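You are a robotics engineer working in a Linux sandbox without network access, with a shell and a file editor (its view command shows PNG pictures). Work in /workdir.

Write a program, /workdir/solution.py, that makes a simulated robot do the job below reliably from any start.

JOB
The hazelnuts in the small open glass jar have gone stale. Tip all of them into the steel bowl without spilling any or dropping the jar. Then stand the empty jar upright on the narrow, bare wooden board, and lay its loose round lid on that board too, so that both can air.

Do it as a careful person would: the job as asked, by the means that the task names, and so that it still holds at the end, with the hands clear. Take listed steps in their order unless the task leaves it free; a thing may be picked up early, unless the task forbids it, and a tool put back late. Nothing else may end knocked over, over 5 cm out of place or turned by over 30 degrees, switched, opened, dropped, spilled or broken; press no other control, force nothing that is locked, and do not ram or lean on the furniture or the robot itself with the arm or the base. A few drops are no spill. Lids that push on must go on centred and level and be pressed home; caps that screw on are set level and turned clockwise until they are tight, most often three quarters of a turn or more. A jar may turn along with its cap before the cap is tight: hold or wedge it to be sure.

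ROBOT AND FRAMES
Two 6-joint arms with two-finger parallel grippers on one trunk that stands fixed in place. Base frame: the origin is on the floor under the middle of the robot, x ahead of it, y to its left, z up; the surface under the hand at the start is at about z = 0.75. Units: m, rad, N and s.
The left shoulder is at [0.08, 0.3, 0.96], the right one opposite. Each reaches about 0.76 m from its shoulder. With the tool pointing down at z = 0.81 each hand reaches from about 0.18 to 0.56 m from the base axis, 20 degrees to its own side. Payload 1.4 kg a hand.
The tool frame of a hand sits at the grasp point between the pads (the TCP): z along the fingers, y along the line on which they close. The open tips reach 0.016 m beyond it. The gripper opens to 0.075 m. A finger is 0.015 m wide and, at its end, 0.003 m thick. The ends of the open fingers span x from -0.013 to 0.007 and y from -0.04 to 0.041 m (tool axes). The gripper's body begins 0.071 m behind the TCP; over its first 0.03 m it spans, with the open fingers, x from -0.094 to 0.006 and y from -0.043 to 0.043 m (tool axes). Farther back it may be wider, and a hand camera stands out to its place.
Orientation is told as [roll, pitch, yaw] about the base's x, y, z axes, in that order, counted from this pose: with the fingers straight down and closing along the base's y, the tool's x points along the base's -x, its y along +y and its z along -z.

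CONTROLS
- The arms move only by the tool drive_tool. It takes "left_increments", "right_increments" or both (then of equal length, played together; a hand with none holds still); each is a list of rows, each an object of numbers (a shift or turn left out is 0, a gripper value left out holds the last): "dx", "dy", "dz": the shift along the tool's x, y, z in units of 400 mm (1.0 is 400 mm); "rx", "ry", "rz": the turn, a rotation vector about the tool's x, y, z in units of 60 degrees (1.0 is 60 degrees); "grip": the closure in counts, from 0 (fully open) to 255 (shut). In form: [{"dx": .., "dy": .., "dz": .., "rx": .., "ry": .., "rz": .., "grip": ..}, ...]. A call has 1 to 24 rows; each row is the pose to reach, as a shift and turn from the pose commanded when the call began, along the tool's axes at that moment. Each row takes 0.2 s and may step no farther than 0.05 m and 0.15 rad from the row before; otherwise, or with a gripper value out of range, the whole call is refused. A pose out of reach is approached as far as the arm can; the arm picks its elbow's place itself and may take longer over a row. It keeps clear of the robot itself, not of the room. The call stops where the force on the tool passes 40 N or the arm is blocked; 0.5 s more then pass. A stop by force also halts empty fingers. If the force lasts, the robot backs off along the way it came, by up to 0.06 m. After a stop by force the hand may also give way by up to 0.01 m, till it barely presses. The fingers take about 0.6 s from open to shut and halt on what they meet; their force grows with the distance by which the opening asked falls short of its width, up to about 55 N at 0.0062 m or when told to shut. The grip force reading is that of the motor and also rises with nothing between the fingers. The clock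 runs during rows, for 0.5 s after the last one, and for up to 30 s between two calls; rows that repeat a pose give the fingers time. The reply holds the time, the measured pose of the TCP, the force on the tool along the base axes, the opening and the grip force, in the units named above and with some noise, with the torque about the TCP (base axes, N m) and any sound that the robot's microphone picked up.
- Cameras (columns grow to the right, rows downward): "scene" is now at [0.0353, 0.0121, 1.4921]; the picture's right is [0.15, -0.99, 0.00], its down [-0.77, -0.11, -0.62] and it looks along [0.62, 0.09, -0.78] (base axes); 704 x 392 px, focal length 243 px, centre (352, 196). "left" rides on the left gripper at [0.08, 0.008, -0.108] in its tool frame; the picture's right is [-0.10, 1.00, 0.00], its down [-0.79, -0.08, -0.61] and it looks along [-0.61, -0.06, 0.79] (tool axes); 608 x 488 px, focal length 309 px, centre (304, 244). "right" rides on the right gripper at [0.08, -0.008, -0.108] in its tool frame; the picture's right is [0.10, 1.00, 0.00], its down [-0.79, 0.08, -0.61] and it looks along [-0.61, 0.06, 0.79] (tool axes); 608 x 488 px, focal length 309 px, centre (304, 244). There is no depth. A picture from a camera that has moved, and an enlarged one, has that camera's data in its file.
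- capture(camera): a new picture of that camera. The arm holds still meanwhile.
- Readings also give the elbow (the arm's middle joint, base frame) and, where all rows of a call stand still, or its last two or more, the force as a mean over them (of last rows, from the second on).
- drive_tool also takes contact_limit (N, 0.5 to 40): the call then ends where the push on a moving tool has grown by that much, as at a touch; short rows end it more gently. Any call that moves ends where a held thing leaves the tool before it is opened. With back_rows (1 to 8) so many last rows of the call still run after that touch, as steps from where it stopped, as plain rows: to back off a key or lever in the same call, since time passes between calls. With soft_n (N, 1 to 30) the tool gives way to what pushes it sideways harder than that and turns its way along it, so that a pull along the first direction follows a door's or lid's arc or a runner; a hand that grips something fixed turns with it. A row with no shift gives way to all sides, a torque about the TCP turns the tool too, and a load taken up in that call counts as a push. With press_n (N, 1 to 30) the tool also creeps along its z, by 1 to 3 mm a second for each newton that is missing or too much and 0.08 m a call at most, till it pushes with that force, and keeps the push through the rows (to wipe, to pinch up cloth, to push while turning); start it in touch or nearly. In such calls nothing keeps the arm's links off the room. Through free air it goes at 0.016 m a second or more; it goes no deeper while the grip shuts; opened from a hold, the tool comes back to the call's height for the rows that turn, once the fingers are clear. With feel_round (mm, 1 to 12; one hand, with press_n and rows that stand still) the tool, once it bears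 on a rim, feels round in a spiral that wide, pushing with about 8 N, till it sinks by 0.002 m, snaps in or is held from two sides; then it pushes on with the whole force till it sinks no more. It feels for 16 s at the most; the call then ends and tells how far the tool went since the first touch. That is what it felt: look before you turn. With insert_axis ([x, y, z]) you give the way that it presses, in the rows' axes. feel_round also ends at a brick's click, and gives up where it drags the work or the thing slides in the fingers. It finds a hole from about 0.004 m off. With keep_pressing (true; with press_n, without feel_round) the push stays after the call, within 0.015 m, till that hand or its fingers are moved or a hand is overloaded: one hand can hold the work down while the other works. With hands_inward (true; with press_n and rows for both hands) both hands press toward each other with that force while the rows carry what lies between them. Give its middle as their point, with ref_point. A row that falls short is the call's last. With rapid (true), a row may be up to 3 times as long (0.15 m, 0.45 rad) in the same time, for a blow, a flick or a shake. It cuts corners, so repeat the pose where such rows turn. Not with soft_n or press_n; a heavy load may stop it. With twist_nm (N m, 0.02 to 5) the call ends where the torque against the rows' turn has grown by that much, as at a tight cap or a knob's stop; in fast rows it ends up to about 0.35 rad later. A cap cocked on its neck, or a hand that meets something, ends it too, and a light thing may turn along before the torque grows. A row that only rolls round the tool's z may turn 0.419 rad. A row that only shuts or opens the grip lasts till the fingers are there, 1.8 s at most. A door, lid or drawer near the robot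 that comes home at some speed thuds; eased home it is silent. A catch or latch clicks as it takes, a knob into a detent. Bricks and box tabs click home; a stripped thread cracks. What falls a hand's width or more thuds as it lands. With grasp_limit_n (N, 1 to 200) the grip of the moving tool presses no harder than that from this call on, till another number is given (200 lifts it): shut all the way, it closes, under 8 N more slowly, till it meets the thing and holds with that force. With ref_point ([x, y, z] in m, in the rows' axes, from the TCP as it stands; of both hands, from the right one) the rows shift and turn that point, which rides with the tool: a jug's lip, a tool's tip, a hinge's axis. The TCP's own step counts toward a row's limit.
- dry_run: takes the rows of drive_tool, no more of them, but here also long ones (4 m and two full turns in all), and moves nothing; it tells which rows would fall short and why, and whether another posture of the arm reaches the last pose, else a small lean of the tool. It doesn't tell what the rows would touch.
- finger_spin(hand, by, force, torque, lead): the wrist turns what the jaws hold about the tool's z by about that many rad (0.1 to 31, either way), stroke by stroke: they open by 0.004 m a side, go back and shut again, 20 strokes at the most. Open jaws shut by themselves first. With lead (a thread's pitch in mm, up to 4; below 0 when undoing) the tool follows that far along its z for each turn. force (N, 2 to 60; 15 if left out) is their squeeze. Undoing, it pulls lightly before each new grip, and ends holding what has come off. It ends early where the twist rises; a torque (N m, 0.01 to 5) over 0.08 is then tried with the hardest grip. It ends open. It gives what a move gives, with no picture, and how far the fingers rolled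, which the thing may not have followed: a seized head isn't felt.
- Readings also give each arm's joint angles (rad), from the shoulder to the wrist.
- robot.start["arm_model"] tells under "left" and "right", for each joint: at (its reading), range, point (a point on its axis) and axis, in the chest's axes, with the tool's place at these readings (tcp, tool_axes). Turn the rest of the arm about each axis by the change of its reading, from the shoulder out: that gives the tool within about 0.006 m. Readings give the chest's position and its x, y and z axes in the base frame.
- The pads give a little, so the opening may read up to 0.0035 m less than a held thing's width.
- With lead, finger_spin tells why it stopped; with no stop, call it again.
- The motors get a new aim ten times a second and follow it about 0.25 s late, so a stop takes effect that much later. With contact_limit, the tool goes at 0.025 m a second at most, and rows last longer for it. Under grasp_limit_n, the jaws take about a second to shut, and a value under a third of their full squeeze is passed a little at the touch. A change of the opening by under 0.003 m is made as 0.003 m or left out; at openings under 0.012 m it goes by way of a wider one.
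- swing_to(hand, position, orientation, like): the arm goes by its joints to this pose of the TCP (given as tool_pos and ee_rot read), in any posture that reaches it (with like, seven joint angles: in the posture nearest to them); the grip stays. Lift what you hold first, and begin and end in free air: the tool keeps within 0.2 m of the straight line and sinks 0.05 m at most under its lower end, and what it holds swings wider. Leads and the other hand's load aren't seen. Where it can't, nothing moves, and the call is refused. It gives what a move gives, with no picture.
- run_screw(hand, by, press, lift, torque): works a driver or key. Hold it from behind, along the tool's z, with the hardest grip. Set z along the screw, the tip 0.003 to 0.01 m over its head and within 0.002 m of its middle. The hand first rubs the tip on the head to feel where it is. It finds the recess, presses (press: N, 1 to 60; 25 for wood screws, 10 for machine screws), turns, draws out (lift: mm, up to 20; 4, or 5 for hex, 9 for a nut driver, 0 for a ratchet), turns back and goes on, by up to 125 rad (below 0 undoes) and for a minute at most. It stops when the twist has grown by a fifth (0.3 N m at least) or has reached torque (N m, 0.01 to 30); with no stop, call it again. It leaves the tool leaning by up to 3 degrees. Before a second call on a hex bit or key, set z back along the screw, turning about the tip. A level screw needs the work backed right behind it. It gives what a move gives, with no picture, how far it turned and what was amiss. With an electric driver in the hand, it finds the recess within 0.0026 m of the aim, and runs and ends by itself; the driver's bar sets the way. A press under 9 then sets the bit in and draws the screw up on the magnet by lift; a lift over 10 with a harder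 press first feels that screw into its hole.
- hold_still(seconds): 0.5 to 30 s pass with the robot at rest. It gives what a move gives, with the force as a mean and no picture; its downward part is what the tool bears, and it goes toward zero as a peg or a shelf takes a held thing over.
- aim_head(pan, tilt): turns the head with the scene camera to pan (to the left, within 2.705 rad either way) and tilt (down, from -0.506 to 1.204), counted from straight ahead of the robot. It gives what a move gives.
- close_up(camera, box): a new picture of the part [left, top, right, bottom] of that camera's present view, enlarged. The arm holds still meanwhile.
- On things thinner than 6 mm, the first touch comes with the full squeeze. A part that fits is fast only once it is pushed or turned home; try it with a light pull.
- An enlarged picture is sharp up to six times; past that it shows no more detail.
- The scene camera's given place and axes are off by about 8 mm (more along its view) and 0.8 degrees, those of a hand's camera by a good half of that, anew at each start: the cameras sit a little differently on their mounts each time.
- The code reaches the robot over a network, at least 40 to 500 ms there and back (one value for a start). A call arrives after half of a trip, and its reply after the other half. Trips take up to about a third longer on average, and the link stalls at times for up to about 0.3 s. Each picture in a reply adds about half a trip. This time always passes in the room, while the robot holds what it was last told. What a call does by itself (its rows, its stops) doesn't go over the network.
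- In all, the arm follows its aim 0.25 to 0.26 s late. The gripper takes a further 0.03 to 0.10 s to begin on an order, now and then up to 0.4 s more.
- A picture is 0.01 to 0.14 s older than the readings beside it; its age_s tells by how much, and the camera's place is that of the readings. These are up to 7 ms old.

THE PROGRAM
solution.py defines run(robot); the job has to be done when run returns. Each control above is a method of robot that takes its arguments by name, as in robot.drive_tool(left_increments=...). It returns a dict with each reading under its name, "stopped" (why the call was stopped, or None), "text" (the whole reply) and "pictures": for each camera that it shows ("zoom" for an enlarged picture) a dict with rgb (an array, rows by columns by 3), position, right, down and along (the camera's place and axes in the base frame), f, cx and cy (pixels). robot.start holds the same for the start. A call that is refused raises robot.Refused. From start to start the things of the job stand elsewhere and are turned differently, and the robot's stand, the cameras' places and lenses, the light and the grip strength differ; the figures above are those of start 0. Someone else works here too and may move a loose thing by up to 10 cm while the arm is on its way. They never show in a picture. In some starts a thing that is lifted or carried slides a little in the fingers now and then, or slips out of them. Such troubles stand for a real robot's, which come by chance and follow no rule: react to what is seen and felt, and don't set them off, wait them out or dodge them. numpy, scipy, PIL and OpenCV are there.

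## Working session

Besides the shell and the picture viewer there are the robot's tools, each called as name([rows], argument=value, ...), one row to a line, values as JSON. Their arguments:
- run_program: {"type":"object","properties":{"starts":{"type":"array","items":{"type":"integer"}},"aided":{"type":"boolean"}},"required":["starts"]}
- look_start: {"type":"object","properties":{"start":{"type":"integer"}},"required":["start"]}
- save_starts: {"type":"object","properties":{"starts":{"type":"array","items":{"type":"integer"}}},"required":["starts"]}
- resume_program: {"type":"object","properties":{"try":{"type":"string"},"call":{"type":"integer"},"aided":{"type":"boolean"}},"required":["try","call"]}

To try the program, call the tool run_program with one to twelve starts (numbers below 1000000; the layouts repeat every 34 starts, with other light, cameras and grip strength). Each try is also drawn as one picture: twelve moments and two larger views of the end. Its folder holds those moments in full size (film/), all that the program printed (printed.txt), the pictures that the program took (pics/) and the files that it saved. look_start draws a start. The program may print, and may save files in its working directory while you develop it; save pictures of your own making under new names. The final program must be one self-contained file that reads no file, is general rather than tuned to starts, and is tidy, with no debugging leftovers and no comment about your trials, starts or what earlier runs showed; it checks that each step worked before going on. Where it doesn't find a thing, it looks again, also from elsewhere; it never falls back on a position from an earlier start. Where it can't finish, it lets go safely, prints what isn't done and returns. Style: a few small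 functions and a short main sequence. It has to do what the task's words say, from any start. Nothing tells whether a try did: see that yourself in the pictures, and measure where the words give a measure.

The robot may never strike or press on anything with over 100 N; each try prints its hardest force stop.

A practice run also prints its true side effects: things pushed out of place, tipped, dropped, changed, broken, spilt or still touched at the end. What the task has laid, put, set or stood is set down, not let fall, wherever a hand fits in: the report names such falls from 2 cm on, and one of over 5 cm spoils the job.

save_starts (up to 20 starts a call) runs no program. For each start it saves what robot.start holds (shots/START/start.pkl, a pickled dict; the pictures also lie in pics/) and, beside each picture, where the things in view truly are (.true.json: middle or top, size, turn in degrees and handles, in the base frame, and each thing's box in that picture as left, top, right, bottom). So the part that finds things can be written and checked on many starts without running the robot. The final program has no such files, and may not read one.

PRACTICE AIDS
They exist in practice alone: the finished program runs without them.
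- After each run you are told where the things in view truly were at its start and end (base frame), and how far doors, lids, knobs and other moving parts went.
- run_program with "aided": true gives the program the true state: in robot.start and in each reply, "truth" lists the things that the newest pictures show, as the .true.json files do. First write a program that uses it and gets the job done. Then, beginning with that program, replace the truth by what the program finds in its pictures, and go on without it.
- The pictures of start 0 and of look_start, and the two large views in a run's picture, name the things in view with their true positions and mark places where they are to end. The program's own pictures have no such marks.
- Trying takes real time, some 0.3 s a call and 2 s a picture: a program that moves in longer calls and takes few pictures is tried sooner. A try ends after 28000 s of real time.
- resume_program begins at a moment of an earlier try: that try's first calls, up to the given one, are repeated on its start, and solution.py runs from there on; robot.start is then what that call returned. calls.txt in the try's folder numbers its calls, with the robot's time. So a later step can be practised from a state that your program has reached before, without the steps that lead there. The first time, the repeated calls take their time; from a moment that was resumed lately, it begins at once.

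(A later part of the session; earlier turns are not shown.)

```bash
cd /workdir && ls && wc -l src/*.py && cat dev/build.sh && cat dev/wrap.py && cat src/a_model.py src/b_see.py
```

```text
__pycache__
dev
kin_check.py
pics
runs
shots
solution.py
src
start0
view
  161 src/a_model.py
  186 src/b_see.py
  190 src/c_arm.py
  129 src/d_plan.py
  250 src/e_job.py
  916 total
#!/bin/bash
cd /workdir; cat src/[a-e]_*.py dev/wrap.py > solution.py; python -m py_compile solution.py && wc -l solution.py


# ---- development wrapper (not part of the final program)
import pickle, time, traceback
np.set_printoptions(suppress=True, linewidth=200)
DEV = dict(lines=[], calls=[], clock=0, truth={}, arms={})
def log(text):
    DEV['lines'].append(f"[{len(DEV['calls'])} {DEV['clock']:.0f}s] {text}")
class Spy:
    def __init__(s, robot): s._r = robot; s.start = robot.start; s.Refused = robot.Refused
    def __getattr__(s, name):
        def call(**kw):
            r = getattr(s._r, name)(**kw)
            DEV['clock'] = r.get('clock', DEV['clock'])
            T = {t['name'].split()[-1]: t for t in r.get('truth') or []}
            cmd = None
            if name == 'swing_to': cmd = np.array(kw['position']); side = kw['hand']
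            if name == 'drive_tool':
                key = list(kw)[0]; side = key.split('_')[0]; row = kw[key][-1]; p, ax, _ = forward(side, DEV['arms'][side].command)
                cmd = p + ax @ [row.get(k, 0) for k in ('dx', 'dy', 'dz')] * .4
            dev = None if cmd is None else np.array(r[side + '_tool_pos']) - cmd
            held = {k: (a.load, a.offset.copy()) for k, a in DEV['arms'].items() if a.load}
            DEV['calls'].append(dict(name=name, dev=dev, kw={k: v for k, v in kw.items() if 'increments' not in k}, truth=T, held={k: (tuple(l), o) for k, (l, o) in held.items()},
                                     read={k: v for k, v in r.items() if k not in ('pictures', 'truth')},
                                     pics={k: dict(p, rgb=cv2.imencode('.jpg', p['rgb'], [cv2.IMWRITE_JPEG_QUALITY, 97])[1]) for k, p in (r.get('pictures') or {}).items()}))
            extra = [l for l in r.get('text', '').split('\n') if l.strip() and not l.startswith(('left_', 'right_', 'chest', 'head', 'clock', 'left joints', 'right joints', 'stops so far'))]
            if extra and name in ('drive_tool', 'swing_to'): log('   ! ' + ' / '.join(extra)[:200])
            return r
        return call
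_run, _init, _print = run, Arm.__init__, print
def _arm_init(self, robot, side): _init(self, robot, side); DEV['arms'][side] = self
Arm.__init__ = _arm_init
def print(*a): log(' '.join(map(str, a))); _print(*a)
def run(robot):
    t0 = time.time()
    try: _run(Spy(robot))
    except SystemError: pass
    except Exception: log(traceback.format_exc()); _print(traceback.format_exc()[-600:])
    finally:
        log(f'real {time.time() - t0:.0f}s')
        open('log.txt', 'w').write('\n'.join(DEV['lines']) + '\n'); pickle.dump(DEV['calls'], open('calls.pkl', 'wb'))
"""Tips the hazelnuts into the steel bowl, then puts the jar and its lid on the bare board."""
from collections import namedtuple

import cv2
import numpy as np
from scipy.optimize import least_squares
from scipy.spatial.transform import Rotation

X, Y, UP = np.eye(3)
RNG = np.random.default_rng(0)


class Mishap(Exception):
    """A step did not work out."""


# ---------------------------------------------------------------- geometry

def turn(axis, angle=1.0):
    vec = np.asarray(axis, float) * np.asarray(angle, float)[..., None]
    return Rotation.from_rotvec(vec.reshape(-1, 3)).as_matrix().reshape(vec.shape[:-1] + (3, 3))


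def rotvec(rot):
    return Rotation.from_matrix(rot).as_rotvec()


def heading(angle):
    return np.stack([np.cos(angle), np.sin(angle), np.zeros_like(angle)], -1)


def unit(vec):
    return vec / np.linalg.norm(vec, axis=-1, keepdims=True)


def place(pos, rot, points):
    return pos[..., None, :] + points @ np.swapaxes(rot, -1, -2)


def circle(radius, z=0.0):
    return radius * heading(np.linspace(0, 2 * np.pi, 37)) + UP * z


def polyline(corners, counts):
    sides = [np.linspace(a, b, n, endpoint=False) for a, b, n in zip(corners, corners[1:], counts)]
    return np.vstack(sides + [corners[-1]])


# ---------------------------------------------------------------- the things

# outline: the edges by which a thing is known, `level` above its foot; tone: how it looks inside them;
# faintest: the lowest match that counts as seeing it; hull: spheres (height, radius) round it.
Thing = namedtuple('Thing', 'outline level tone faintest radius height hull')
TABLE = 0.75
WORKSPACE = np.array([0.53, 0.0, TABLE])
JAR = Thing(np.vstack([circle(0.0288), circle(0.0255, 0.0012)]), 0.1, 'clear', 0.21, 0.034, 0.114,
            np.array([(0.03, 0.038), (0.07, 0.038), (0.1, 0.031)]))
BOWL = Thing(circle(0.104), 0.101, 'metal', 0.2, 0.104, 0.101, np.array([(0.085, 0.104)]))
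LID = Thing(circle(0.0286), 0.015, 'metal', 0.3, 0.029, 0.015, np.array([(0.015, 0.03)]))
BOARD = Thing(polyline(np.array([(1, 1, 0), (-1, 1, 0), (-1, -1, 0), (1, -1, 0), (1, 1, 0)]) * [0.118, 0.049, 0],
                       (14, 14, 14, 14)), 0.011, 'bare', 0.19, 0.06, 0.012, None)
THINGS = {'jar': JAR, 'bowl': BOWL, 'lid': LID, 'board': BOARD}  # each may hide the ones after it
BOARD_HALF = np.array([0.12, 0.05])
MOUTH = 0.024
ANYTHING = [(0.6, 0.0, 0.7, TABLE + BOARD.height + JAR.height)]  # an obstacle that stands for the whole table

# pinch: height of the grip above the foot; depth: its place along the fingers; weight in N;
# dips: slopes of the fingers in degrees, each with a cost.
Handling = namedtuple('Handling', 'pinch depth weight dips')
HANDLING = {'jar': Handling(0.07, 0.003, 3.3, {55: 0, 42: 0.2, 32: 0.5, 23: 1}),
            'lid': Handling(0.0125, 0.007, 0.2, {75: 0, 60: 0.1, 50: 0.3, 43: 0.8})}
POURING_DIPS = (147, 154)  # past the vertical: the camera is on top and looks into the jar
LEANS = {0: 0, 8: 2.5}  # degrees by which a thing may be set down tilted to gain reach, each with a cost


# ---------------------------------------------------------------- the arm's model

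DOWN = np.diag([-1.0, 1.0, -1.0])
ROOT = {'left': np.array([0.06, 0.3, 0.96]), 'right': np.array([0.06, -0.3, 0.96])}
MIRROR = {'left': np.array([-1, 1, 1, 1, -1, -1]), 'right': np.ones(6)}
ZERO = np.array([0, 0, 0, 0, np.pi / 2, 0])
PARKED = {'left': np.array([1.2, -0.45, 1.9, 1.0, 0, 0]), 'right': np.array([-1.2, -0.45, 1.9, 1.0, 0, 0])}
SHOULDER, UPPER, FORE, SKEW, WRIST = 0.02, 0.264, 0.2522, 0.24, 0.074
HAND = np.array([0.044, 0.0, 0.1663])
LOW = np.array([-2.58, -1.536, SKEW, -1.536, -1.536, -2.059])
HIGH = np.array([2.58, 2.059, 3.054, 1.536, 1.536, 2.059])
STIFFNESS = np.array([80, 80, 80, 10, 10, 10])
FRICTION = np.array([0.002, 0.011, 0.008, 0.007, 0.003, 0.003])
DECK = np.array([0.16, 0.42, 0.89])  # front, side and top of the robot's own platform
HULL = np.array([(x, s * y, z, r) for x, y, z, r in ((-0.003, 0.039, 0.008, 0.01), (-0.012, 0.042, -0.025, 0.016),
                                                     (-0.02, 0.05, -0.065, 0.024), (-0.075, 0.055, -0.082, 0.022))
                 for s in (1, -1)]
                + [(-0.075, 0, -0.09, 0.026), (-0.044, 0, -0.12, 0.035), (-0.044, 0, -0.166, 0.04),
                   (0, 0, -0.125, 0.015), (0.04, 0, -0.122, 0.012), (0.085, 0, -0.115, 0.02)])
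FINGER = polyline([(0.0054, 0.0553, -0.0356), (0.0054, 0.0452, -0.0103), (0.0054, 0.0405, 0.0154),
                   (0.0054, 0.0375, 0.0154), (-0.007, 0.0375, 0.0127), (-0.0343, 0.0375, -0.0256)], (8, 7, 1, 4, 12))
FINGERS = np.vstack([FINGER, FINGER[::-1] * [1, -1, 1]])


def attitude(yaw, dip):
    return turn(UP, yaw) @ turn(Y, np.radians(dip - 90)) @ DOWN


def bearing(side, point):
    return np.arctan2(point[1] - ROOT[side][1], point[0] - ROOT[side][0])


def forward(side, q):
    """The tool's position and axes, and points along the arm, at joint angles q."""
    swing = turn(UP, q[..., 0])
    elbow = ROOT[side] + swing @ X * SHOULDER + swing @ turn(Y, q[..., 1]) @ UP * UPPER
    knuckle = elbow + swing @ turn(Y, q[..., 1] + q[..., 2] - SKEW) @ UP * FORE
    link = swing @ turn(Y, q[..., 1:4].sum(-1))
    wrist = knuckle + link @ UP * WRIST
    rot = link @ turn(X, q[..., 4]) @ turn(UP, q[..., 5])
    links = [*np.linspace(knuckle, elbow, 5), wrist - link @ X * 0.06]
    return wrist + rot @ HAND, rot, np.stack(links, -2)


def inverse(side, pos, rot):
    """Joint angles for a pose of the tool, and how far they stay within their limits (below 0: out of reach)."""
    wrist = pos - rot @ HAND - ROOT[side]
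    swing = np.arctan2(wrist[..., 1], wrist[..., 0])
    m = turn(UP, -swing) @ rot
    pitch = np.arctan2(m[..., 0, 2], m[..., 2, 2]) % (2 * np.pi)
    out = np.hypot(wrist[..., 0], wrist[..., 1]) - SHOULDER - WRIST * np.sin(pitch)
    up = wrist[..., 2] - WRIST * np.cos(pitch)
    span = np.hypot(out, up)
    bend = np.arccos(np.clip((span ** 2 - UPPER ** 2 - FORE ** 2) / (2 * UPPER * FORE), -1, 1))
    lift = np.arctan2(out, up) - np.arctan2(FORE * np.sin(bend), UPPER + FORE * np.cos(bend))
    q = np.stack([swing, lift, bend + SKEW, pitch - lift - bend - SKEW,
                  -np.arcsin(np.clip(m[..., 1, 2], -1, 1)), np.arctan2(m[..., 1, 0], m[..., 1, 1])], -1)
    slack = np.minimum(q - LOW, HIGH - q)
    slack[..., 2] = np.minimum(HIGH[2] - q[..., 2], (UPPER + FORE - span) * 10)
    return q, slack.min(-1)


def spheres(side, q, hull):
    """Centres and radii of spheres that cover the hand (`hull`, in the tool frame) and the forearm."""
    pos, rot, links = forward(side, q)
    return np.concatenate([place(pos, rot, hull[:, :3]), links], -2), np.r_[hull[:, 3], [0.042] * links.shape[-2]]


def clearance(side, q, obstacles, hull=HULL, floor=TABLE):
    """The gap between the arm and the table, the deck or upright cylinders (x, y, radius, top) higher than `floor`."""
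    centres, radii = spheres(side, q, hull)
    gap = np.minimum(centres[..., 2] - TABLE, np.linalg.norm(np.maximum(abs(centres) - DECK, 0), axis=-1))
    gap[..., :2] += 0.02  # the fingertips may go down to the table
    for x, y, radius, top in obstacles:
        aside = np.hypot(centres[..., 0] - x, centres[..., 1] - y) - radius
        gap = np.minimum(gap, np.hypot(np.maximum(aside, 0), np.maximum(centres[..., 2] - top, 0)) + (top < floor + 0.002))
    return (gap - radii).min(-1)


def raised(side, q, level):
    """The posture q with the shoulder lifted until the tool is about at `level`."""
    pos, _, links = forward(side, q)
    angle = max(level - pos[2], 0) / np.linalg.norm(links[0] - ROOT[side])
    return np.clip(q + angle * np.array([0, -1, 0, 1, 0, 0]), LOW + 0.05, HIGH - 0.05)


# ---------------------------------------------------------------- seeing

class View:
    """A picture with its camera. Places in the picture and the directions of its edges are complex numbers."""

    def __init__(self, picture):
        self.origin = np.array(picture['position'])
        self.axes = np.array([picture['right'], picture['down'], picture['along']])
        self.f, self.centre = picture['f'], complex(picture['cx'], picture['cy'])
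        rgb = cv2.GaussianBlur(picture['rgb'].astype(np.float32), (0, 0), 0.8) + 12
        self.warmth = (rgb[..., 0] - rgb[..., 2]) / rgb.max(2)
        self.grey = np.clip((0.38 - self.warmth) / 0.2, 0, 1)
        slopes = [np.gradient(c, axis=1) + 1j * np.gradient(c, axis=0) for c in (np.log(rgb.sum(2)), 1.5 * self.warmth)]
        self.edges = sum(s ** 2 for s in slopes) / (sum(abs(s) ** 2 for s in slopes) + 0.03 ** 2)
        self.hidden = np.zeros(self.grey.shape, np.uint8)

    def move(self, pos, rot):
        self.origin, self.axes = pos + rot @ self.origin, self.axes @ rot.T

    def project(self, points):
        seen = (points - self.origin) @ self.axes.T
        return self.centre + self.f * (seen[..., 0] + 1j * seen[..., 1]) / np.maximum(seen[..., 2], 0.01)

    def hide(self, centres, radii):
        """Marks what lies behind some spheres as neither for nor against a match."""
        sizes = self.f * radii / np.maximum((centres - self.origin) @ self.axes[2], 0.05)
        for spot, size in zip(self.project(centres), sizes):
            cv2.circle(self.hidden, (int(spot.real), int(spot.imag)), int(size), 1, -1)

    def sample(self, image, spots, outside=0):
        rows = np.clip(spots.imag + 1, 0, image.shape[0] + 1).astype(int)
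        columns = np.clip(spots.real + 1, 0, image.shape[1] + 1).astype(int)
        return np.pad(image, 1, constant_values=outside)[rows, columns]

    def lines(self, sigma):
        """Edges that stand out from the texture round them, blurred by sigma pixels."""
        pair = np.dstack([self.edges.real, self.edges.imag]).astype(np.float32)
        pair = cv2.GaussianBlur(pair, (0, 0), sigma) - cv2.GaussianBlur(pair, (0, 0), 3 * sigma + 3)
        return pair[..., 0] + 1j * pair[..., 1]

    def faults(self, thing):
        """What speaks against a thing inside it and round it, each with the scale of the outline at which to probe."""
        clutter = cv2.dilate(np.clip(4 * abs(self.lines(1)) - 0.7, 0, 1), np.ones((5, 5)))
        inside = {'metal': 0.6 - 0.6 * self.grey, 'clear': 0.6 * self.grey, 'bare': np.maximum(0.6 * self.grey, clutter)}
        return [(0.55, inside[thing.tone] * (1 - self.hidden)), (1 + 0.04 / thing.radius, 0.6 * clutter * (1 - self.hidden))]

    def match(self, lines, faults, outline, poses):
        """How well edges follow an outline all round, at each of many poses."""
        spots = self.project(place(poses[:, :3], turn(poses[:, 3:]), outline))
        along = np.diff(spots)
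        way, middles = np.conj(along / abs(along)) ** 2, spots[:, :-1] + along / 2
        hidden = self.sample(self.hidden, middles, outside=1)
        edge = -(self.sample(lines, middles) * way).real * (1 - hidden)
        edge += hidden * np.minimum(0.5 * edge.sum(1) / ((1 - hidden).sum(1) + 3), 0.16)[:, None]
        quarters = np.array([part.mean(1) for part in np.array_split(edge, 4, axis=1)])
        score = (quarters.mean(0) - 0.6 * quarters.std(0)) * (1 - abs(way.mean(1)) ** 4)
        for scale, fault in faults:
            score *= 1 - self.sample(fault, scale * spots[:, ::3] + (1 - scale) * spots.mean(1, keepdims=True)).mean(1)
        return score

    def fit(self, outline, guess, spread, count, faults=()):
        """The pose (position, rotation vector) within guess +- spread at which an outline matches best, and its match."""
        guess, spread = np.array(guess, float), np.array(spread, float)
        pixel = np.linalg.norm(guess[:3] - self.origin) / self.f
        size = np.linalg.norm(outline - outline.mean(0), axis=1).mean()
        poses = guess + spread * RNG.uniform(-1, 1, (count, 6))
        for blur in np.geomspace(0.004, 0.0002, 16):
            lines = self.lines(max(blur / pixel, 1))
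            score = np.concatenate([self.match(lines, faults, outline, part)
                                    for part in np.array_split(poses, len(poses) // 1000)])
            best = poses[np.argsort(-score)[:int(20 + blur * 60000)]]
            a, b, c = best[RNG.integers(len(best), size=(3, 2000))]
            step = (b - c) * RNG.random((2000, 1)) + blur / np.repeat([1, size], 3) * RNG.normal(size=(2000, 6))
            poses = np.vstack([best, np.clip(a + step * RNG.random((2000, 1)), guess - spread, guess + spread)])
        return best[0], score.max()

    def find(self, thing, foot, reach):
        """The foot, turn and match of a level thing within `reach` (x, y) of `foot`."""
        spread = [*reach, 0.02, 0, 0, 1.7 if thing is BOARD else 0]
        count = int(4000 + np.prod(reach) * (2e6 if thing is BOARD else 3e5))
        pose, match = self.fit(thing.outline, [*foot + UP * thing.level, 0, 0, 0], spread, count, self.faults(thing))
        return self.onto(pose[:3], foot[2] + thing.level) - UP * thing.level, pose[5], match

    def onto(self, point, z):
        """Where the line of sight through a point passes the height z."""
        return self.origin + (point - self.origin) * (z - self.origin[2]) / (point[2] - self.origin[2])


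class Scene:
    """Where the things stand, as the head camera sees them."""

    def __init__(self, robot):
        self.robot, self.feet, self.along, self.free = robot, {}, None, None
        self.bias = np.zeros(3)  # from where the head camera puts a thing to where the hands find it
        self.aim(0.0, 1.0)

    def aim(self, pan, tilt):
        self.robot.aim_head(pan=pan, tilt=tilt)
        self.wide = View(self.robot.capture(camera='scene')['pictures']['scene'])

    def close_up(self, point, f):
        size = 2 * np.array([self.wide.centre.real, self.wide.centre.imag])
        half = size / 2 * min(self.wide.f / f, 1)
        spot = self.wide.project(point)
        middle = np.clip([spot.real, spot.imag], half, size - half)
        box = np.r_[middle - half, middle + half].astype(int).tolist()
        view = View(self.robot.close_up(camera='scene', box=box)['pictures']['zoom'])
        view.move(self.bias, np.eye(3))
        return view

    def correct(self, shift):
        self.bias = self.bias + shift
        self.feet = {name: foot + shift for name, foot in self.feet.items()}

    def overview(self):
        return self.close_up(WORKSPACE, 400)

    def locate(self, name, near, arm=None):
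        """The foot, turn and match of a thing near a place, seen past the other things and an arm."""
        thing, near = THINGS[name], np.r_[near[:2], TABLE]
        view = self.close_up(near + UP * thing.level, 750)
        for other in set(self.feet).intersection(list(THINGS)[:list(THINGS).index(name)]):
            heights, radii = THINGS[other].hull.T
            view.hide(self.feet[other] + np.outer(heights, UP), radii + 0.005)
        if arm:
            view.hide(*spheres(arm.side, arm.goal, arm.hull() + [0, 0, 0, 0.012]))
        foot, yaw, match = view.find(thing, near, (0.12, 0.12))
        log(f'track {name} {foot.round(3)} {match:.2f}')
        if name in HANDLING and 'board' in self.feet:
            on_top = view.onto(foot + UP * thing.level, TABLE + BOARD.height + thing.level) - UP * thing.level
            foot = on_top if self.margin(on_top) > 0 else foot
        return foot, yaw, match

    def track(self, name, near):
        """Notes where a thing is, if it is seen near a place; a fainter match will do just where it last was."""
        foot, yaw, match = self.locate(name, near)
        expected = name in self.feet and np.linalg.norm(foot - self.feet[name]) < 0.015
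        if match < THINGS[name].faintest * (0.7 if expected else 1):
            return False
        self.feet[name] = foot
        if name == 'board':
            self.along = heading(yaw)
        return True

    def search(self, name, view):
        """Looks closely at the likeliest places in a view of the whole table, until the thing is seen."""
        finds = [view.find(THINGS[name], WORKSPACE + Y * y, (0.37, 0.2)) for y in (-0.4, 0, 0.4)]
        return any(self.track(name, foot) for foot, _, _ in sorted(finds, key=lambda find: -find[2]))

    def sees_board(self, arm):
        """Whether the board, partly behind an arm, still shows best where it was."""
        foot, yaw, _ = self.locate('board', self.feet['board'], arm)
        return np.linalg.norm(foot - self.feet['board']) < 0.012 and abs(heading(yaw) @ self.along) > 0.995

    def on_board(self, name):
        return {name, 'board'} <= set(self.feet) and self.margin(self.feet[name]) > THINGS[name].radius - 0.001

    def margin(self, foot):
        """How far a place lies inside the board's edges."""
        offset = foot - self.feet['board']
        return (BOARD_HALF - abs(offset @ np.c_[self.along, np.cross(UP, self.along)])).min(-1)

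    def obstacles(self, but=None, **moved):
        """The things, save one, as upright cylinders (x, y, radius, top)."""
        feet = {**self.feet, **moved}
        return [(*(foot + self.along * s)[:2], THINGS[name].radius, foot[2] + THINGS[name].height)
                for name, foot in feet.items() if name != but
                for s in ((-0.08, -0.027, 0.027, 0.08) if name == 'board' else (0,))]

    def board_spots(self):
        """Places on the board, in rows of three across it."""
        return np.array([self.feet['board'] + UP * BOARD.height + self.along * s + np.cross(UP, self.along) * t
                         for s in np.linspace(-0.08, 0.08, 11) for t in (-0.01, 0, 0.01)])

    def free_spots(self):
        """Places on the bare table top: far from any edge, and in the same clear area as that round the board."""
        view, cell = self.overview(), 0.004
        grid = np.dstack(np.broadcast_arrays(*np.mgrid[0.16:0.96:cell, -0.64:0.64:cell], TABLE))
        plain = view.sample(abs(view.lines(1)), view.project(grid), outside=1) < 0.3
        room = cv2.distanceTransform(plain.astype(np.uint8), cv2.DIST_L2, 5) * cell
        areas = cv2.connectedComponents((room > 0.045).astype(np.uint8))[1]
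        beside = (areas > 0) & (np.linalg.norm(grid - self.feet['board'], axis=-1) < 0.22)
        free = (areas == np.bincount(areas[beside], minlength=1).argmax()) & (room > 0.06) & (grid[..., 0] < 0.75)
        return grid[::8, ::8][free[::8, ::8]]
```

```bash
cd /workdir && cat src/c_arm.py src/d_plan.py
```

```text
# ---------------------------------------------------------------- moving

# A thing in the hand: its foot and axis in the tool frame, and the grip's opening on it.
Load = namedtuple('Load', 'name dip foot axis width')


def loaded_hull(name, foot, axis):
    return np.vstack([HULL] + [[*foot + axis * height, radius] for height, radius in THINGS[name].hull])


def subdivide(side, start, path, step, angle):
    """A path of postures with enough put in between that the tool shifts and turns by no more than so much."""
    postures = [start]
    for q in path:
        pos, rot, _ = forward(side, np.linspace(postures[-1], q, 9))
        shift = np.linalg.norm(np.diff(pos, axis=0), axis=1).max() * 8
        twist = np.linalg.norm(rotvec(np.swapaxes(rot[:-1], 1, 2) @ rot[1:]), axis=1).max() * 8
        postures += list(np.linspace(postures[-1], q, int(max(shift / step, twist / angle)) + 2)[1:])
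    return postures[1:]


class Arm:
    """One arm, driven in its true joint angles: the read ones plus offsets that it learns from its camera."""

    def __init__(self, robot, side):
        self.robot, self.side = robot, side
        self.offset, self.sightings, self.mounts = np.zeros(6), [], []
        self.load, self.weight = None, 0.0
        self.way, self.trim = np.zeros(6), np.zeros(6)
        self.read(robot.start)
        self.goal = self.command = self.angles

    def read(self, reply):
        self.angles = (np.delete(reply[self.side + '_joint angles'], 2) - ZERO) * MIRROR[self.side]
        self.width = reply[self.side + '_grip_width']

    def pose(self):
        return forward(self.side, self.angles + self.offset)[:2]

    def hull(self):
        return loaded_hull(self.load.name, self.load.foot, self.load.axis) if self.load else HULL

    def sag(self, q):
        """How far the joints give for each newton in the hand."""
        return (forward(self.side, q)[0][2] - forward(self.side, q + 1e-4 * np.eye(6))[0][:, 2]) / 1e-4 / STIFFNESS

    def aim(self, q):
        """The command that brings the soft, sticky joints to q."""
        self.way = np.where(abs(q - self.goal) > 4e-4, np.sign(q - self.goal), self.way)
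        self.goal = q
        command = q - self.offset - self.weight * self.sag(q) + FRICTION * self.way + self.trim
        return np.clip(command, LOW + 0.01, HIGH - 0.01)

    def drive(self, commands):
        (start, axes, _), (pos, rot, _) = forward(self.side, self.command), forward(self.side, commands)
        moves = np.c_[(pos - start) @ axes / 0.4, rotvec(axes.T @ rot) / (np.pi / 3)].tolist()
        rows = [dict(zip(('dx', 'dy', 'dz', 'rx', 'ry', 'rz'), move)) for move in moves]
        reply = self.robot.drive_tool(**{self.side + '_increments': rows})
        self.command = commands[-1]
        return reply

    def swing(self, command):
        pos, rot, _ = forward(self.side, command)
        reply = self.robot.swing_to(hand=self.side, position=pos.tolist(),
                                    orientation=Rotation.from_matrix(rot @ DOWN).as_euler('xyz').tolist(),
                                    like=np.insert(command * MIRROR[self.side] + ZERO, 2, 0).tolist())
        self.command = command
        return reply

    def check(self, reply):
        """Raises a mishap if a move was stopped or has lost the load."""
        self.read(reply)
        trouble = reply['stopped'] and f"the {self.side} arm {reply['stopped']}"
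        if self.load and self.width < self.load.width - 0.02:
            trouble, self.load, self.weight = f'the {self.load.name} slipped out of the hand', None, 0.0
        if trouble:
            self.trim, self.command = np.zeros(6), self.angles
            self.read(self.swing(self.aim(self.angles + self.offset)))
            raise Mishap(trouble)

    def follow(self, path, step=0.035, angle=0.11):
        """Goes through some postures; in small swings where it sags so far that a drive would count as blocked."""
        postures = np.array(subdivide(self.side, self.goal, path, step, angle))
        commands = np.array([self.aim(q) for q in postures])
        sag = forward(self.side, commands)[0] - forward(self.side, postures - self.offset)[0]
        commands = np.array(subdivide(self.side, self.command, commands, 0.046, 0.14))
        if np.linalg.norm(sag, axis=1).max() > 0.035:
            for command in commands:
                self.check(self.swing(command))
        else:
            for part in np.array_split(commands, (len(commands) + 23) // 24):
                self.check(self.drive(part))

    def line(self, pos, rot=None, **pace):
        start, axes, _ = forward(self.side, self.goal)
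        share = np.linspace(0, 1, int(np.linalg.norm(pos - start) / 0.025) + 2)[1:]
        twist = np.zeros(3) if rot is None else rotvec(axes.T @ rot)
        path, slack = inverse(self.side, start + (pos - start) * share[:, None], axes @ turn(twist, share))
        if slack.min() < -0.05:
            raise Mishap(f'the {self.side} arm does not reach that far')
        self.follow(path, **pace)

    def travel(self, q, obstacles):
        """Goes to a posture by the lowest way that clears the obstacles."""
        for level in np.arange(TABLE, TABLE + 0.4, 0.02):
            ends = [raised(self.side, end, level) for end in (self.goal, q)]
            if clearance(self.side, np.linspace(*ends, 30), obstacles, self.hull()).min() > (0.02 if self.load else 0.04):
                break
        self.trim = np.zeros(6)
        self.follow([*ends, q])

    def settle(self):
        """Takes up what is left between the goal and the posture reached, weighing the load by it."""
        error = self.goal - self.angles - self.offset
        if self.load:
            sag = self.sag(self.goal)
            extra = np.clip(-(sag @ error) / (sag @ sag), -self.weight, 3)
            self.weight, error = self.weight + extra, error + extra * sag
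        self.trim = self.trim + error
        self.way = np.where(abs(error) > 0.002, np.sign(error), self.way)
        self.follow([self.goal])

    def grip(self, closure):
        self.check(self.robot.drive_tool(**{self.side + '_increments': [{'grip': closure}]}))

    def park(self):
        """Takes the arm out of the head camera's view, keeping a load about upright."""
        q = PARKED[self.side] + self.offset
        if self.load:
            q[3:] = self.goal[1:4].sum() - q[1:3].sum(), *self.goal[4:]
        if abs(self.goal - q).max() > 0.2:
            self.travel(q, ANYTHING)
            self.check(self.swing(self.command))

    def view(self):
        """The hand camera's view in the tool frame, with its mount measured on the open fingers."""
        reply = self.robot.hold_still(seconds=0.5)
        self.read(reply)
        view = View(self.robot.capture(camera=self.side)['pictures'][self.side])
        axes = Rotation.from_euler('xyz', reply[self.side + '_ee_rot']).as_matrix() @ DOWN
        view.move(-axes.T @ reply[self.side + '_tool_pos'], axes.T)
        if not self.load:
            self.mounts.append(view.fit(FINGERS, np.zeros(6), [0.016] * 3 + [0] * 3, 8000)[0][:3])
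        view.move(-np.median(self.mounts, axis=0), np.eye(3))
        return view

    def look_for(self, scene, name, reach, lean=0.0):
        """The view from the hand, and the pose and match of a thing's outline within `reach` of where it should be."""
        thing, view = THINGS[name], self.view()
        view.move(*self.pose())
        guess = [*scene.feet[name] + UP * thing.level, 0, 0, 0]
        spread = [reach, reach, min(reach / 2, 0.02), lean, lean, 0]
        return view, *view.fit(thing.outline, guess, spread, 50000, [] if thing is JAR else view.faults(thing)[:1])

    def sees(self, scene, name):
        """Whether a thing shows best where it should be, rather than anywhere round there."""
        _, pose, match = self.look_for(scene, name, 0.1)
        log(f'sees {name} {((pose[:3] - scene.feet[name] - UP * THINGS[name].level) * 1e3).round(0)} {match:.2f}')
        return np.linalg.norm(pose[:2] - scene.feet[name][:2]) < 0.025

    def sight(self, scene, name, reach):
        """Finds a thing's foot from close by, and learns the errors of the arm and of the head camera from it."""
        view, pose, match = self.look_for(scene, name, reach, lean=3 * reach)
        (pos, rot), top = self.pose(), scene.feet[name] + UP * THINGS[name].level
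        log(f'sight {name} {((pose[:3] - top) * 1e3).round(1)} {np.degrees(pose[3:5]).round(1)} {match:.2f}')
        if match < 0.8 * THINGS[name].faintest:
            raise Mishap(f'the {name} is not under the hand')
        obliqueness = 1 - unit(top - view.origin)[2] ** 2  # a circle shows its lean only when seen from the side
        seen = (pose[:3] - pos) @ rot
        self.sightings.append((self.angles, seen, turn(pose[3:]) @ UP @ rot * obliqueness, top - scene.bias))
        self.calibrate()
        pos, rot = self.pose()
        scene.correct((pos + rot @ seen - top) * [1, 1, 0])
        log(f'   offset {np.degrees(self.offset).round(1)} bias {(scene.bias * 1e3).round(1)} dz {(pos + rot @ seen - top)[2] * 1e3:.1f}')
        return pos + rot @ seen - UP * THINGS[name].level

    def calibrate(self):
        """The joint offsets that best explain all sightings, allowing for the head camera's own error."""
        angles, seen, axis, tops = map(np.array, zip(*self.sightings))

        def misfit(unknown):
            pos, rot, _ = forward(self.side, angles + unknown[:6])
            miss = pos + (rot @ seen[..., None])[..., 0] - tops - [*unknown[6:], 0]
            lean = (rot @ axis[..., None])[:, :2]
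            return np.r_[unknown / [0.02, 0.02, 0.02, 0.035, 0.03, 0.055, 0.01, 0.01], miss.ravel() / 0.003, lean.ravel() / 0.012]

        offset = least_squares(misfit, np.zeros(8), loss='soft_l1', f_scale=2).x[:6]
        self.goal, self.offset = self.goal + offset - self.offset, offset


# ---------------------------------------------------------------- planning

Carry = namedtuple('Carry', 'cost side dip spot')
ROOM = 0.04  # between the rim of the bowl and the jar or the hand
YAWS = np.radians(np.arange(0, 360, 6))


def grasp_point(name, foot, rot):
    return foot + UP * HANDLING[name].pinch - rot[..., 2] * HANDLING[name].depth


def lookout(name, foot, rot, share=1.0):
    """Where the tool hovers to look at a thing: above it and a little back."""
    return foot + UP * THINGS[name].level + share * (UP * 0.09 - 0.03 * unit(rot[..., 2] * [1, 1, 0]))


def grasp_costs(name, side, dip, feet, obstacles):
    """How awkward it is to hold a thing at each of some places from each side of it; infinite where it can't be done."""
    rot, feet = attitude(YAWS, dip), np.reshape(feet, (-1, 1, 3))
    low, high = grasp_point(name, feet, rot), lookout(name, feet, rot)
    q, slack = inverse(side, np.linspace(low, high, 3), rot)
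    slack = slack.min(0)
    gap = np.zeros_like(slack)
    if (slack > 0.05).any():
        floor = np.broadcast_to(feet[..., 2], slack.shape)[slack > 0.05, None]
        gap[slack > 0.05] = clearance(side, q[:, slack > 0.05], obstacles, floor=floor).min(0)
    cost = 0.04 / np.maximum(slack, 0.05) + 0.012 / np.maximum(gap, 0.003) + 0.3 * abs(q[0, ..., 4])
    return np.where(gap > 0.003, cost, np.inf)


def leaving_costs(name, side, dip, feet, obstacles):
    """The like for setting a thing down, with a further axis in front for its lean."""
    return np.array([grasp_costs(name, side, dip - lean, feet, obstacles) + cost for lean, cost in LEANS.items()])


def carry_costs(name, sources, targets, obstacles):
    """The ways to hold a thing, and what each costs from every source to every target."""
    holds, costs = [], []
    for side in ROOT:
        for dip, dislike in HANDLING[name].dips.items():
            take = grasp_costs(name, side, dip, sources, obstacles).min(1)
            holds.append((side, dip))
            costs.append(dislike + take[:, None] + leaving_costs(name, side, dip, targets, obstacles).min((0, 2)))
    return holds, np.array(costs)


def best_carry(name, source, spots, spot_costs, obstacles):
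    holds, costs = carry_costs(name, source, spots, obstacles)
    costs = costs[:, 0] + spot_costs
    hold, spot = np.unravel_index(costs.argmin(), costs.shape)
    return Carry(costs.min(), *holds[hold], spots[spot])


def board_costs(scene, name):
    """Places on the board and their costs: away from its edges is safest, and there has to be room for both things."""
    spots, other = scene.board_spots(), 'lid' if name == 'jar' else 'jar'

    def costs(name, neighbour):
        apart = np.linalg.norm((spots - neighbour)[:, :2], axis=1)
        return (0.012 / (scene.margin(spots) - THINGS[name].radius) + 40 * ((spots - spots.mean(0)) ** 2).sum(1)
                + np.where(apart > 0.075, 20 * np.maximum(0.105 - apart, 0), np.inf))

    if scene.on_board(other):
        return spots, costs(name, scene.feet[other])
    later = [(carry_costs(other, scene.feet[other], spots, scene.obstacles(other, **{name: spot}))[1] + costs(other, spot)).min()
             for spot in spots[1::3]]
    return spots, costs(name, scene.feet[other]) + np.repeat(np.minimum(later, 20), 3)


def pour_path(side, foot, axis, roll, bowl, steepest, short):
    """The smoothest run of postures that tilts the jar from 60 degrees to `steepest` with its lip low over the bowl,
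    `short` of the middle, and its cost. The jar is held at foot and axis in the tool frame, the wrist rolled by `roll`."""
    across = unit(np.cross(Y, axis))
    upright = np.stack([across, np.cross(axis, across), axis])
    hull = loaded_hull('jar', foot, axis)
    rim = TABLE + BOWL.height
    outward, circuit = bearing(side, bowl), np.radians(np.arange(0, 360, 7.5))
    way, spin = (grid.ravel() for grid in np.meshgrid(outward + circuit, circuit))
    ahead = heading(way)
    aim = (bowl - short * heading(outward)) * [1, 1, 0]
    cost = paths = None
    for tilt in np.radians(np.arange(60, steepest + 1, 10)):
        tip = turn(np.cross(UP, ahead), tilt)
        rot = tip @ turn(UP, way + spin) @ upright
        lip = rot @ (foot + axis * JAR.height) + (tip @ ahead[..., None])[..., 0] * MOUTH
        pos = aim - ahead * 0.025 * np.sin(tilt) - lip * [1, 1, 0]
        centres = place(pos, rot, hull[:, :3])
        aside = np.maximum(np.linalg.norm(centres[..., :2] - bowl[:2], axis=-1) - BOWL.radius, 0)
        overlap = (hull[:, 3] + ROOM) ** 2 - aside ** 2
        floor = np.where(overlap > 0, rim + np.sqrt(abs(overlap)), TABLE + 0.04 + hull[:, 3])
        pos[:, 2] = (floor - centres[..., 2]).max(1)
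        q, slack = inverse(side, pos, rot)
        fine = slack > 0.08
        if fine.any():
            fine[fine] = clearance(side, q[fine], [(*bowl[:2], BOWL.radius, rim)]) > 0.018
        if not fine.any():
            return np.inf, None
        q, fall = q[fine], (pos + lip)[fine, 2] - rim - ROOM
        own = fall * (10 if tilt > 1.6 else 1) + 0.02 / slack[fine]
        if cost is None:
            cost, paths = own + np.where(q[:, 5] * roll > 0, 0.2 * (q[:, 4:] ** 2).sum(1), np.inf), q[:, None]
        else:
            step = q[:, None] - paths[:, -1]
            total = cost + np.where(abs(step).max(-1) < 0.4, 4 * (step ** 2).sum(-1), np.inf)
            cost, paths = total.min(1) + own, np.concatenate([paths[total.argmin(1)], q[:, None]], 1)
    return cost.min(), paths[cost.argmin()]


def best_pour(side, foot, axis, roll, bowl):
    options = []
    for steepest in (160, 150):
        for short in (0, 0.02, 0.04, 0.05, 0.06):
            cost, path = pour_path(side, foot, axis, roll, bowl, steepest, short)
            options.append((cost + (160 - steepest) * 0.25 + 1500 * short ** 2, path))
            if cost < np.inf:
                break
    return min(options, key=lambda option: option[0])


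def pouring_costs(scene, feet):
    """The ways to hold the jar for pouring, and what each costs from each of some places."""
    holds, costs = [(side, dip) for side in ROOT for dip in POURING_DIPS], []
    for side, dip in holds:
        rot = attitude(0.0, dip)
        pouring = best_pour(side, -grasp_point('jar', np.zeros(3), rot) @ rot, UP @ rot, 1.8, scene.feet['bowl'])[0]
        costs.append(pouring + grasp_costs('jar', side, dip, feet, scene.obstacles('jar')).min(1))
    return holds, np.array(costs)
```

```bash
cd /workdir && cat src/e_job.py
```

```text
# ---------------------------------------------------------------- the job

def other_views(scene, arms):
    """Views of the table from the head, turned ever farther, and then from each hand."""
    yield scene.overview()
    for pan, tilt in ((0.35, 1.1), (-0.35, 1.1), (0.0, 1.0)):
        scene.aim(pan, tilt)
        yield scene.overview()
    for side, arm in arms.items():
        arm.travel(inverse(side, ROOT[side] * [1, 0.5, 1] + [0.33, 0, 0.1], attitude(0.0, 100))[0], ANYTHING)
        view = arm.view()
        view.move(*arm.pose())
        arm.park()
        yield view


def survey(scene, arms):
    """Clears the hands away and finds all four things."""
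    for arm in arms.values():
        arm.grip(0)
        arm.park()
    lost = [name for name in THINGS if name not in scene.feet or not scene.track(name, scene.feet[name])]
    views = other_views(scene, arms)
    while lost:
        view = next(views, None)
        if view is None:
            raise Mishap(f'the {lost[0]} is not to be seen')
        lost = [name for name in lost if not scene.search(name, view)]
    scene.free = scene.free_spots()


def approach(scene, arm, name, move):
    """Makes a move towards a thing. If the thing then seems shifted, backs off for a clear look and moves anew."""
    plan = move()
    if scene.sees_board(arm) if name == 'board' else arm.sees(scene, name):
        return plan
    arm.park()
    if not scene.track(name, scene.feet[name]):
        raise Mishap(f'the {name} is no longer where it was')
    return move()


def reach_for(scene, arm, name, dip):
    """Brings the open hand above a thing from its best side; returns the tool's axes."""
    costs = grasp_costs(name, arm.side, dip, scene.feet[name], scene.obstacles(name))[0]
    if np.isinf(costs.min()):
        raise Mishap(f'the {arm.side} hand cannot get at the {name}')
    rot = attitude(YAWS[costs.argmin()], dip)
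    arm.travel(inverse(arm.side, lookout(name, scene.feet[name], rot), rot)[0], scene.obstacles())
    return rot


def pick(scene, arm, name, dip):
    """Looks at a thing from ever closer, grips it and lifts it a little."""
    rot = approach(scene, arm, name, lambda: reach_for(scene, arm, name, dip))
    foot = arm.sight(scene, name, 0.04)
    for _ in range(2):
        arm.line(lookout(name, foot, rot, 0.5 if dip > 40 else 1.0), rot)
        arm.settle()
        foot = arm.sight(scene, name, 0.02)
    target = grasp_point(name, foot, rot)
    for share in (0.5, 1.0):
        arm.line(target + (1 - share) * UP * (forward(arm.side, arm.goal)[0] - target), rot, step=0.012)
        log(f'down {((arm.pose()[0] - forward(arm.side, arm.goal)[0]) @ rot * 1e3).round(1)}')
        if np.linalg.norm(arm.pose()[0] - forward(arm.side, arm.goal)[0]) > 0.012:
            raise Mishap(f'the fingers did not get round the {name}')
        arm.settle()
    pos, axes = arm.pose()
    arm.grip(255)
    log(f'width {arm.width}')
    if abs(arm.width - 2 * THINGS[name].radius) > 0.007:
        raise Mishap(f'the fingers did not close on the {name}')
    arm.load = Load(name, dip, (foot - pos) @ axes * [1, 0, 1], unit(UP @ axes * [1, 0, 1]), arm.width)
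    arm.weight = HANDLING[name].weight
    arm.line(target + UP * 0.025, step=0.012)
    arm.settle()
    log(f'lifted, weight {arm.weight:.2f}')


def hover(scene, arm, spots, spot_costs):
    """Brings the load over the best of some places; returns the tool's position that would stand it there."""
    name, dip, foot = arm.load[:3]
    costs = leaving_costs(name, arm.side, dip, spots, scene.obstacles(name)) + np.reshape(spot_costs, (-1, 1))
    rolls = inverse(arm.side, spots[:, None], attitude(YAWS, dip))[0][..., 5]
    costs[:, abs(rolls - arm.goal[5]) > 2] = np.inf  # rolling the wrist over would tip the load
    if np.isinf(costs.min()):
        raise Mishap(f'there is no room to set the {name} down')
    lean, spot, yaw = np.unravel_index(costs.argmin(), costs.shape)
    rot = attitude(YAWS[yaw], dip - list(LEANS)[lean])
    target = spots[spot] - rot @ foot + UP * THINGS[name].radius * np.sin(np.radians(list(LEANS)[lean]))
    arm.travel(inverse(arm.side, target + UP * 0.03, rot)[0], scene.obstacles(name))
    arm.settle()
    log(f'hover {spots[spot].round(3)} lean {lean} cost {costs.min():.1f} weight {arm.weight:.2f}')
    return target


def set_down(scene, arm, target):
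    """Lowers the load until the arm no longer follows, lets go and backs off."""
    name, lags = arm.load.name, []
    for height in np.arange(0.012, -0.03, -0.004):
        arm.line(target + UP * height, step=0.01)
        lags.append(arm.pose()[0][2] - target[2] - height)
        if lags[-1] > min(lags) + 0.005:
            break
    else:
        raise Mishap(f'the {name} found nothing to stand on')
    pos, rot = arm.pose()
    log(f'touch {((pos - target) * 1e3).round(1)} lags {(np.array(lags) * 1e3).round(1)}')
    scene.feet[name] = foot = pos + rot @ arm.load.foot
    arm.load, arm.weight = None, 0.0
    arm.follow([arm.angles + arm.offset])
    arm.grip(0)
    arm.line(lookout(name, foot, rot), step=0.015)


def face_bowl(scene, arm):
    """Turns the empty hand's camera on the bowl, from about where it will pour."""
    rots = attitude(bearing(arm.side, scene.feet['bowl']), np.arange(90, 35, -5))
    q, slack = inverse(arm.side, scene.feet['bowl'] + UP * BOWL.level - rots @ [-0.03, 0, 0.2], rots)
    arm.travel(q[np.minimum(slack, 0.2).argmax()], scene.obstacles())


def nuts_in_jar(arm):
    """The share of the held jar's mouth in which the hand's camera sees the edges of brown things."""
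    view, (foot, axis) = arm.view(), arm.load[2:4]
    guess = [*foot + axis * JAR.level, *unit(np.cross(UP, axis)) * np.arccos(axis[2])]
    pose, match = view.fit(JAR.outline, guess, [0.015] * 3 + [0.15] * 3, 20000)
    spots = view.project(place(pose[:3], turn(pose[3:]), circle(0.022)))
    mouth = cv2.fillConvexPoly(np.zeros_like(view.hidden), np.c_[spots.real, spots.imag].astype(np.int32), 1)
    brown = cv2.erode((view.warmth > 0.25).astype(np.uint8), np.ones((11, 11)))
    share = (mouth * brown * (abs(view.lines(1.5)) > 0.4)).sum() / mouth.sum()
    log(f'nuts {share:.4f} ring {match:.2f} {((pose - guess) * 1e3).round(0)}')
    return share


def bring_over_bowl(scene, arm):
    """Takes the held jar to where the pouring begins; returns the postures that tilt it from there."""
    cost, path = best_pour(arm.side, arm.load.foot, arm.load.axis, arm.goal[5], scene.feet['bowl'])
    if np.isinf(cost):
        raise Mishap('the bowl is out of reach')
    arm.travel(path[0], scene.obstacles('jar'))
    arm.settle()
    log(f'pour cost {cost:.1f} knots {len(path)} weight {arm.weight:.2f}')
    return path


def pour(scene, arm):
    """Tilts the held jar slowly over the bowl, rocks it until it is seen to be empty and tilts it back."""
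    path = approach(scene, arm, 'bowl', lambda: bring_over_bowl(scene, arm))
    try:
        arm.follow(path[1:4])
        arm.follow(path[4:], step=0.015, angle=0.05)
        for most in (0.008, 0.008, 0.02, 0.04):
            arm.follow([path[-2], path[-1]] * 2)
            if nuts_in_jar(arm) < most:
                return
        raise Mishap('hazelnuts are stuck in the jar')
    finally:
        if arm.load:
            arm.follow(path[abs(path - arm.goal).sum(1).argmin()::-1])


def empty_jar(scene, arms):
    """Empties the jar, first bringing it within the pouring arm's reach if need be. It stays in the hand."""
    holds, costs = pouring_costs(scene, scene.feet['jar'])
    if costs.min() > 8.4:
        staged = pouring_costs(scene, scene.free)[1].min(0) + 3 * np.linalg.norm(scene.free - scene.feet['jar'], axis=1)
        carry = best_carry('jar', scene.feet['jar'], scene.free, staged, scene.obstacles('jar'))
        log(f'direct {costs.min():.1f} staged {carry}')
        if carry.cost < costs.min():
            pick(scene, arms[carry.side], 'jar', carry.dip)
            set_down(scene, arms[carry.side], hover(scene, arms[carry.side], scene.free, staged))
            survey(scene, arms)
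            holds, costs = pouring_costs(scene, scene.feet['jar'])
    if np.isinf(costs.min()):
        raise Mishap('no arm can bring the jar over the bowl')
    side, dip = holds[costs.argmin()]
    log(f'pouring with {side} {dip}')
    arm = arms[side]
    approach(scene, arm, 'bowl', lambda: face_bowl(scene, arm))
    arm.sight(scene, 'bowl', 0.04)
    pick(scene, arm, 'jar', dip)
    pour(scene, arm)


def destinations(scene, name):
    """Places on the board, and on the table for a change of grip, with what they cost."""
    spots, costs = board_costs(scene, name)
    table = scene.free if scene.feet[name][2] > TABLE + 0.006 else np.vstack([scene.feet[name], scene.free])
    onward = (carry_costs(name, table, spots, scene.obstacles(name))[1] + costs).min((0, 2))
    return np.vstack([spots, table]), np.r_[costs, onward + 2 + 3 * np.linalg.norm(table - scene.feet[name], axis=1)]


def move_towards_board(scene, arm):
    """Sets the load down on the board, or else where another grip can take it there."""
    target = approach(scene, arm, 'board', lambda: hover(scene, arm, *destinations(scene, arm.load.name)))
    set_down(scene, arm, target)


def fill_board(scene, arms):
    """Moves the jar and then the lid, until both are seen to lie wholly on the board."""
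    for _ in range(8):
        arm = next((arm for arm in arms.values() if arm.load), None)
        if not arm:
            name = next((name for name in HANDLING if not scene.on_board(name)), None)
            if not name:
                return
            carry = best_carry(name, scene.feet[name], *destinations(scene, name), scene.obstacles(name))
            log(f'carry {name} {carry.cost:.1f} {carry[1:]}')
            if np.isinf(carry.cost):
                raise Mishap(f'no arm can bring the {name} to the board')
            arm = arms[carry.side]
            pick(scene, arm, name, carry.dip)
        move_towards_board(scene, arm)
        survey(scene, arms)
        log(f'margins {[round(float(scene.margin(scene.feet[name])), 3) for name in HANDLING]}')
    raise Mishap('the things do not stay on the board')


def start_afresh(scene, arms):
    """Puts back what a hand holds, clears the hands away and looks round."""
    for arm in arms.values():
        if arm.load:
            spots = np.vstack([scene.feet[arm.load.name], scene.free])
            set_down(scene, arm, hover(scene, arm, spots, 10 * np.linalg.norm(spots - spots[0], axis=1)))
    survey(scene, arms)


def attempt(scene, arms, step):
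    """Does a step, and after a mishap starts it afresh; tells whether it worked in the end."""
    for tries in range(5):
        try:
            if tries:
                start_afresh(scene, arms)
            step(scene, arms)
            return True
        except (Mishap, scene.robot.Refused) as mishap:
            print(f'Trouble: {mishap}.')
    return False


def run(robot):
    scene, arms = Scene(robot), {side: Arm(robot, side) for side in ROOT}
    emptied = attempt(scene, arms, survey) and attempt(scene, arms, empty_jar)
    if emptied and attempt(scene, arms, fill_board):
        print('Done: the hazelnuts are in the bowl, and the jar and its lid are on the board.')
        return
    attempt(scene, arms, start_afresh)
    undone = ['tipping the hazelnuts into the bowl'] * (not emptied)
    print('Not done:', ', '.join(undone + [f'putting the {name} on the board' for name in HANDLING if not scene.on_board(name)]))
```

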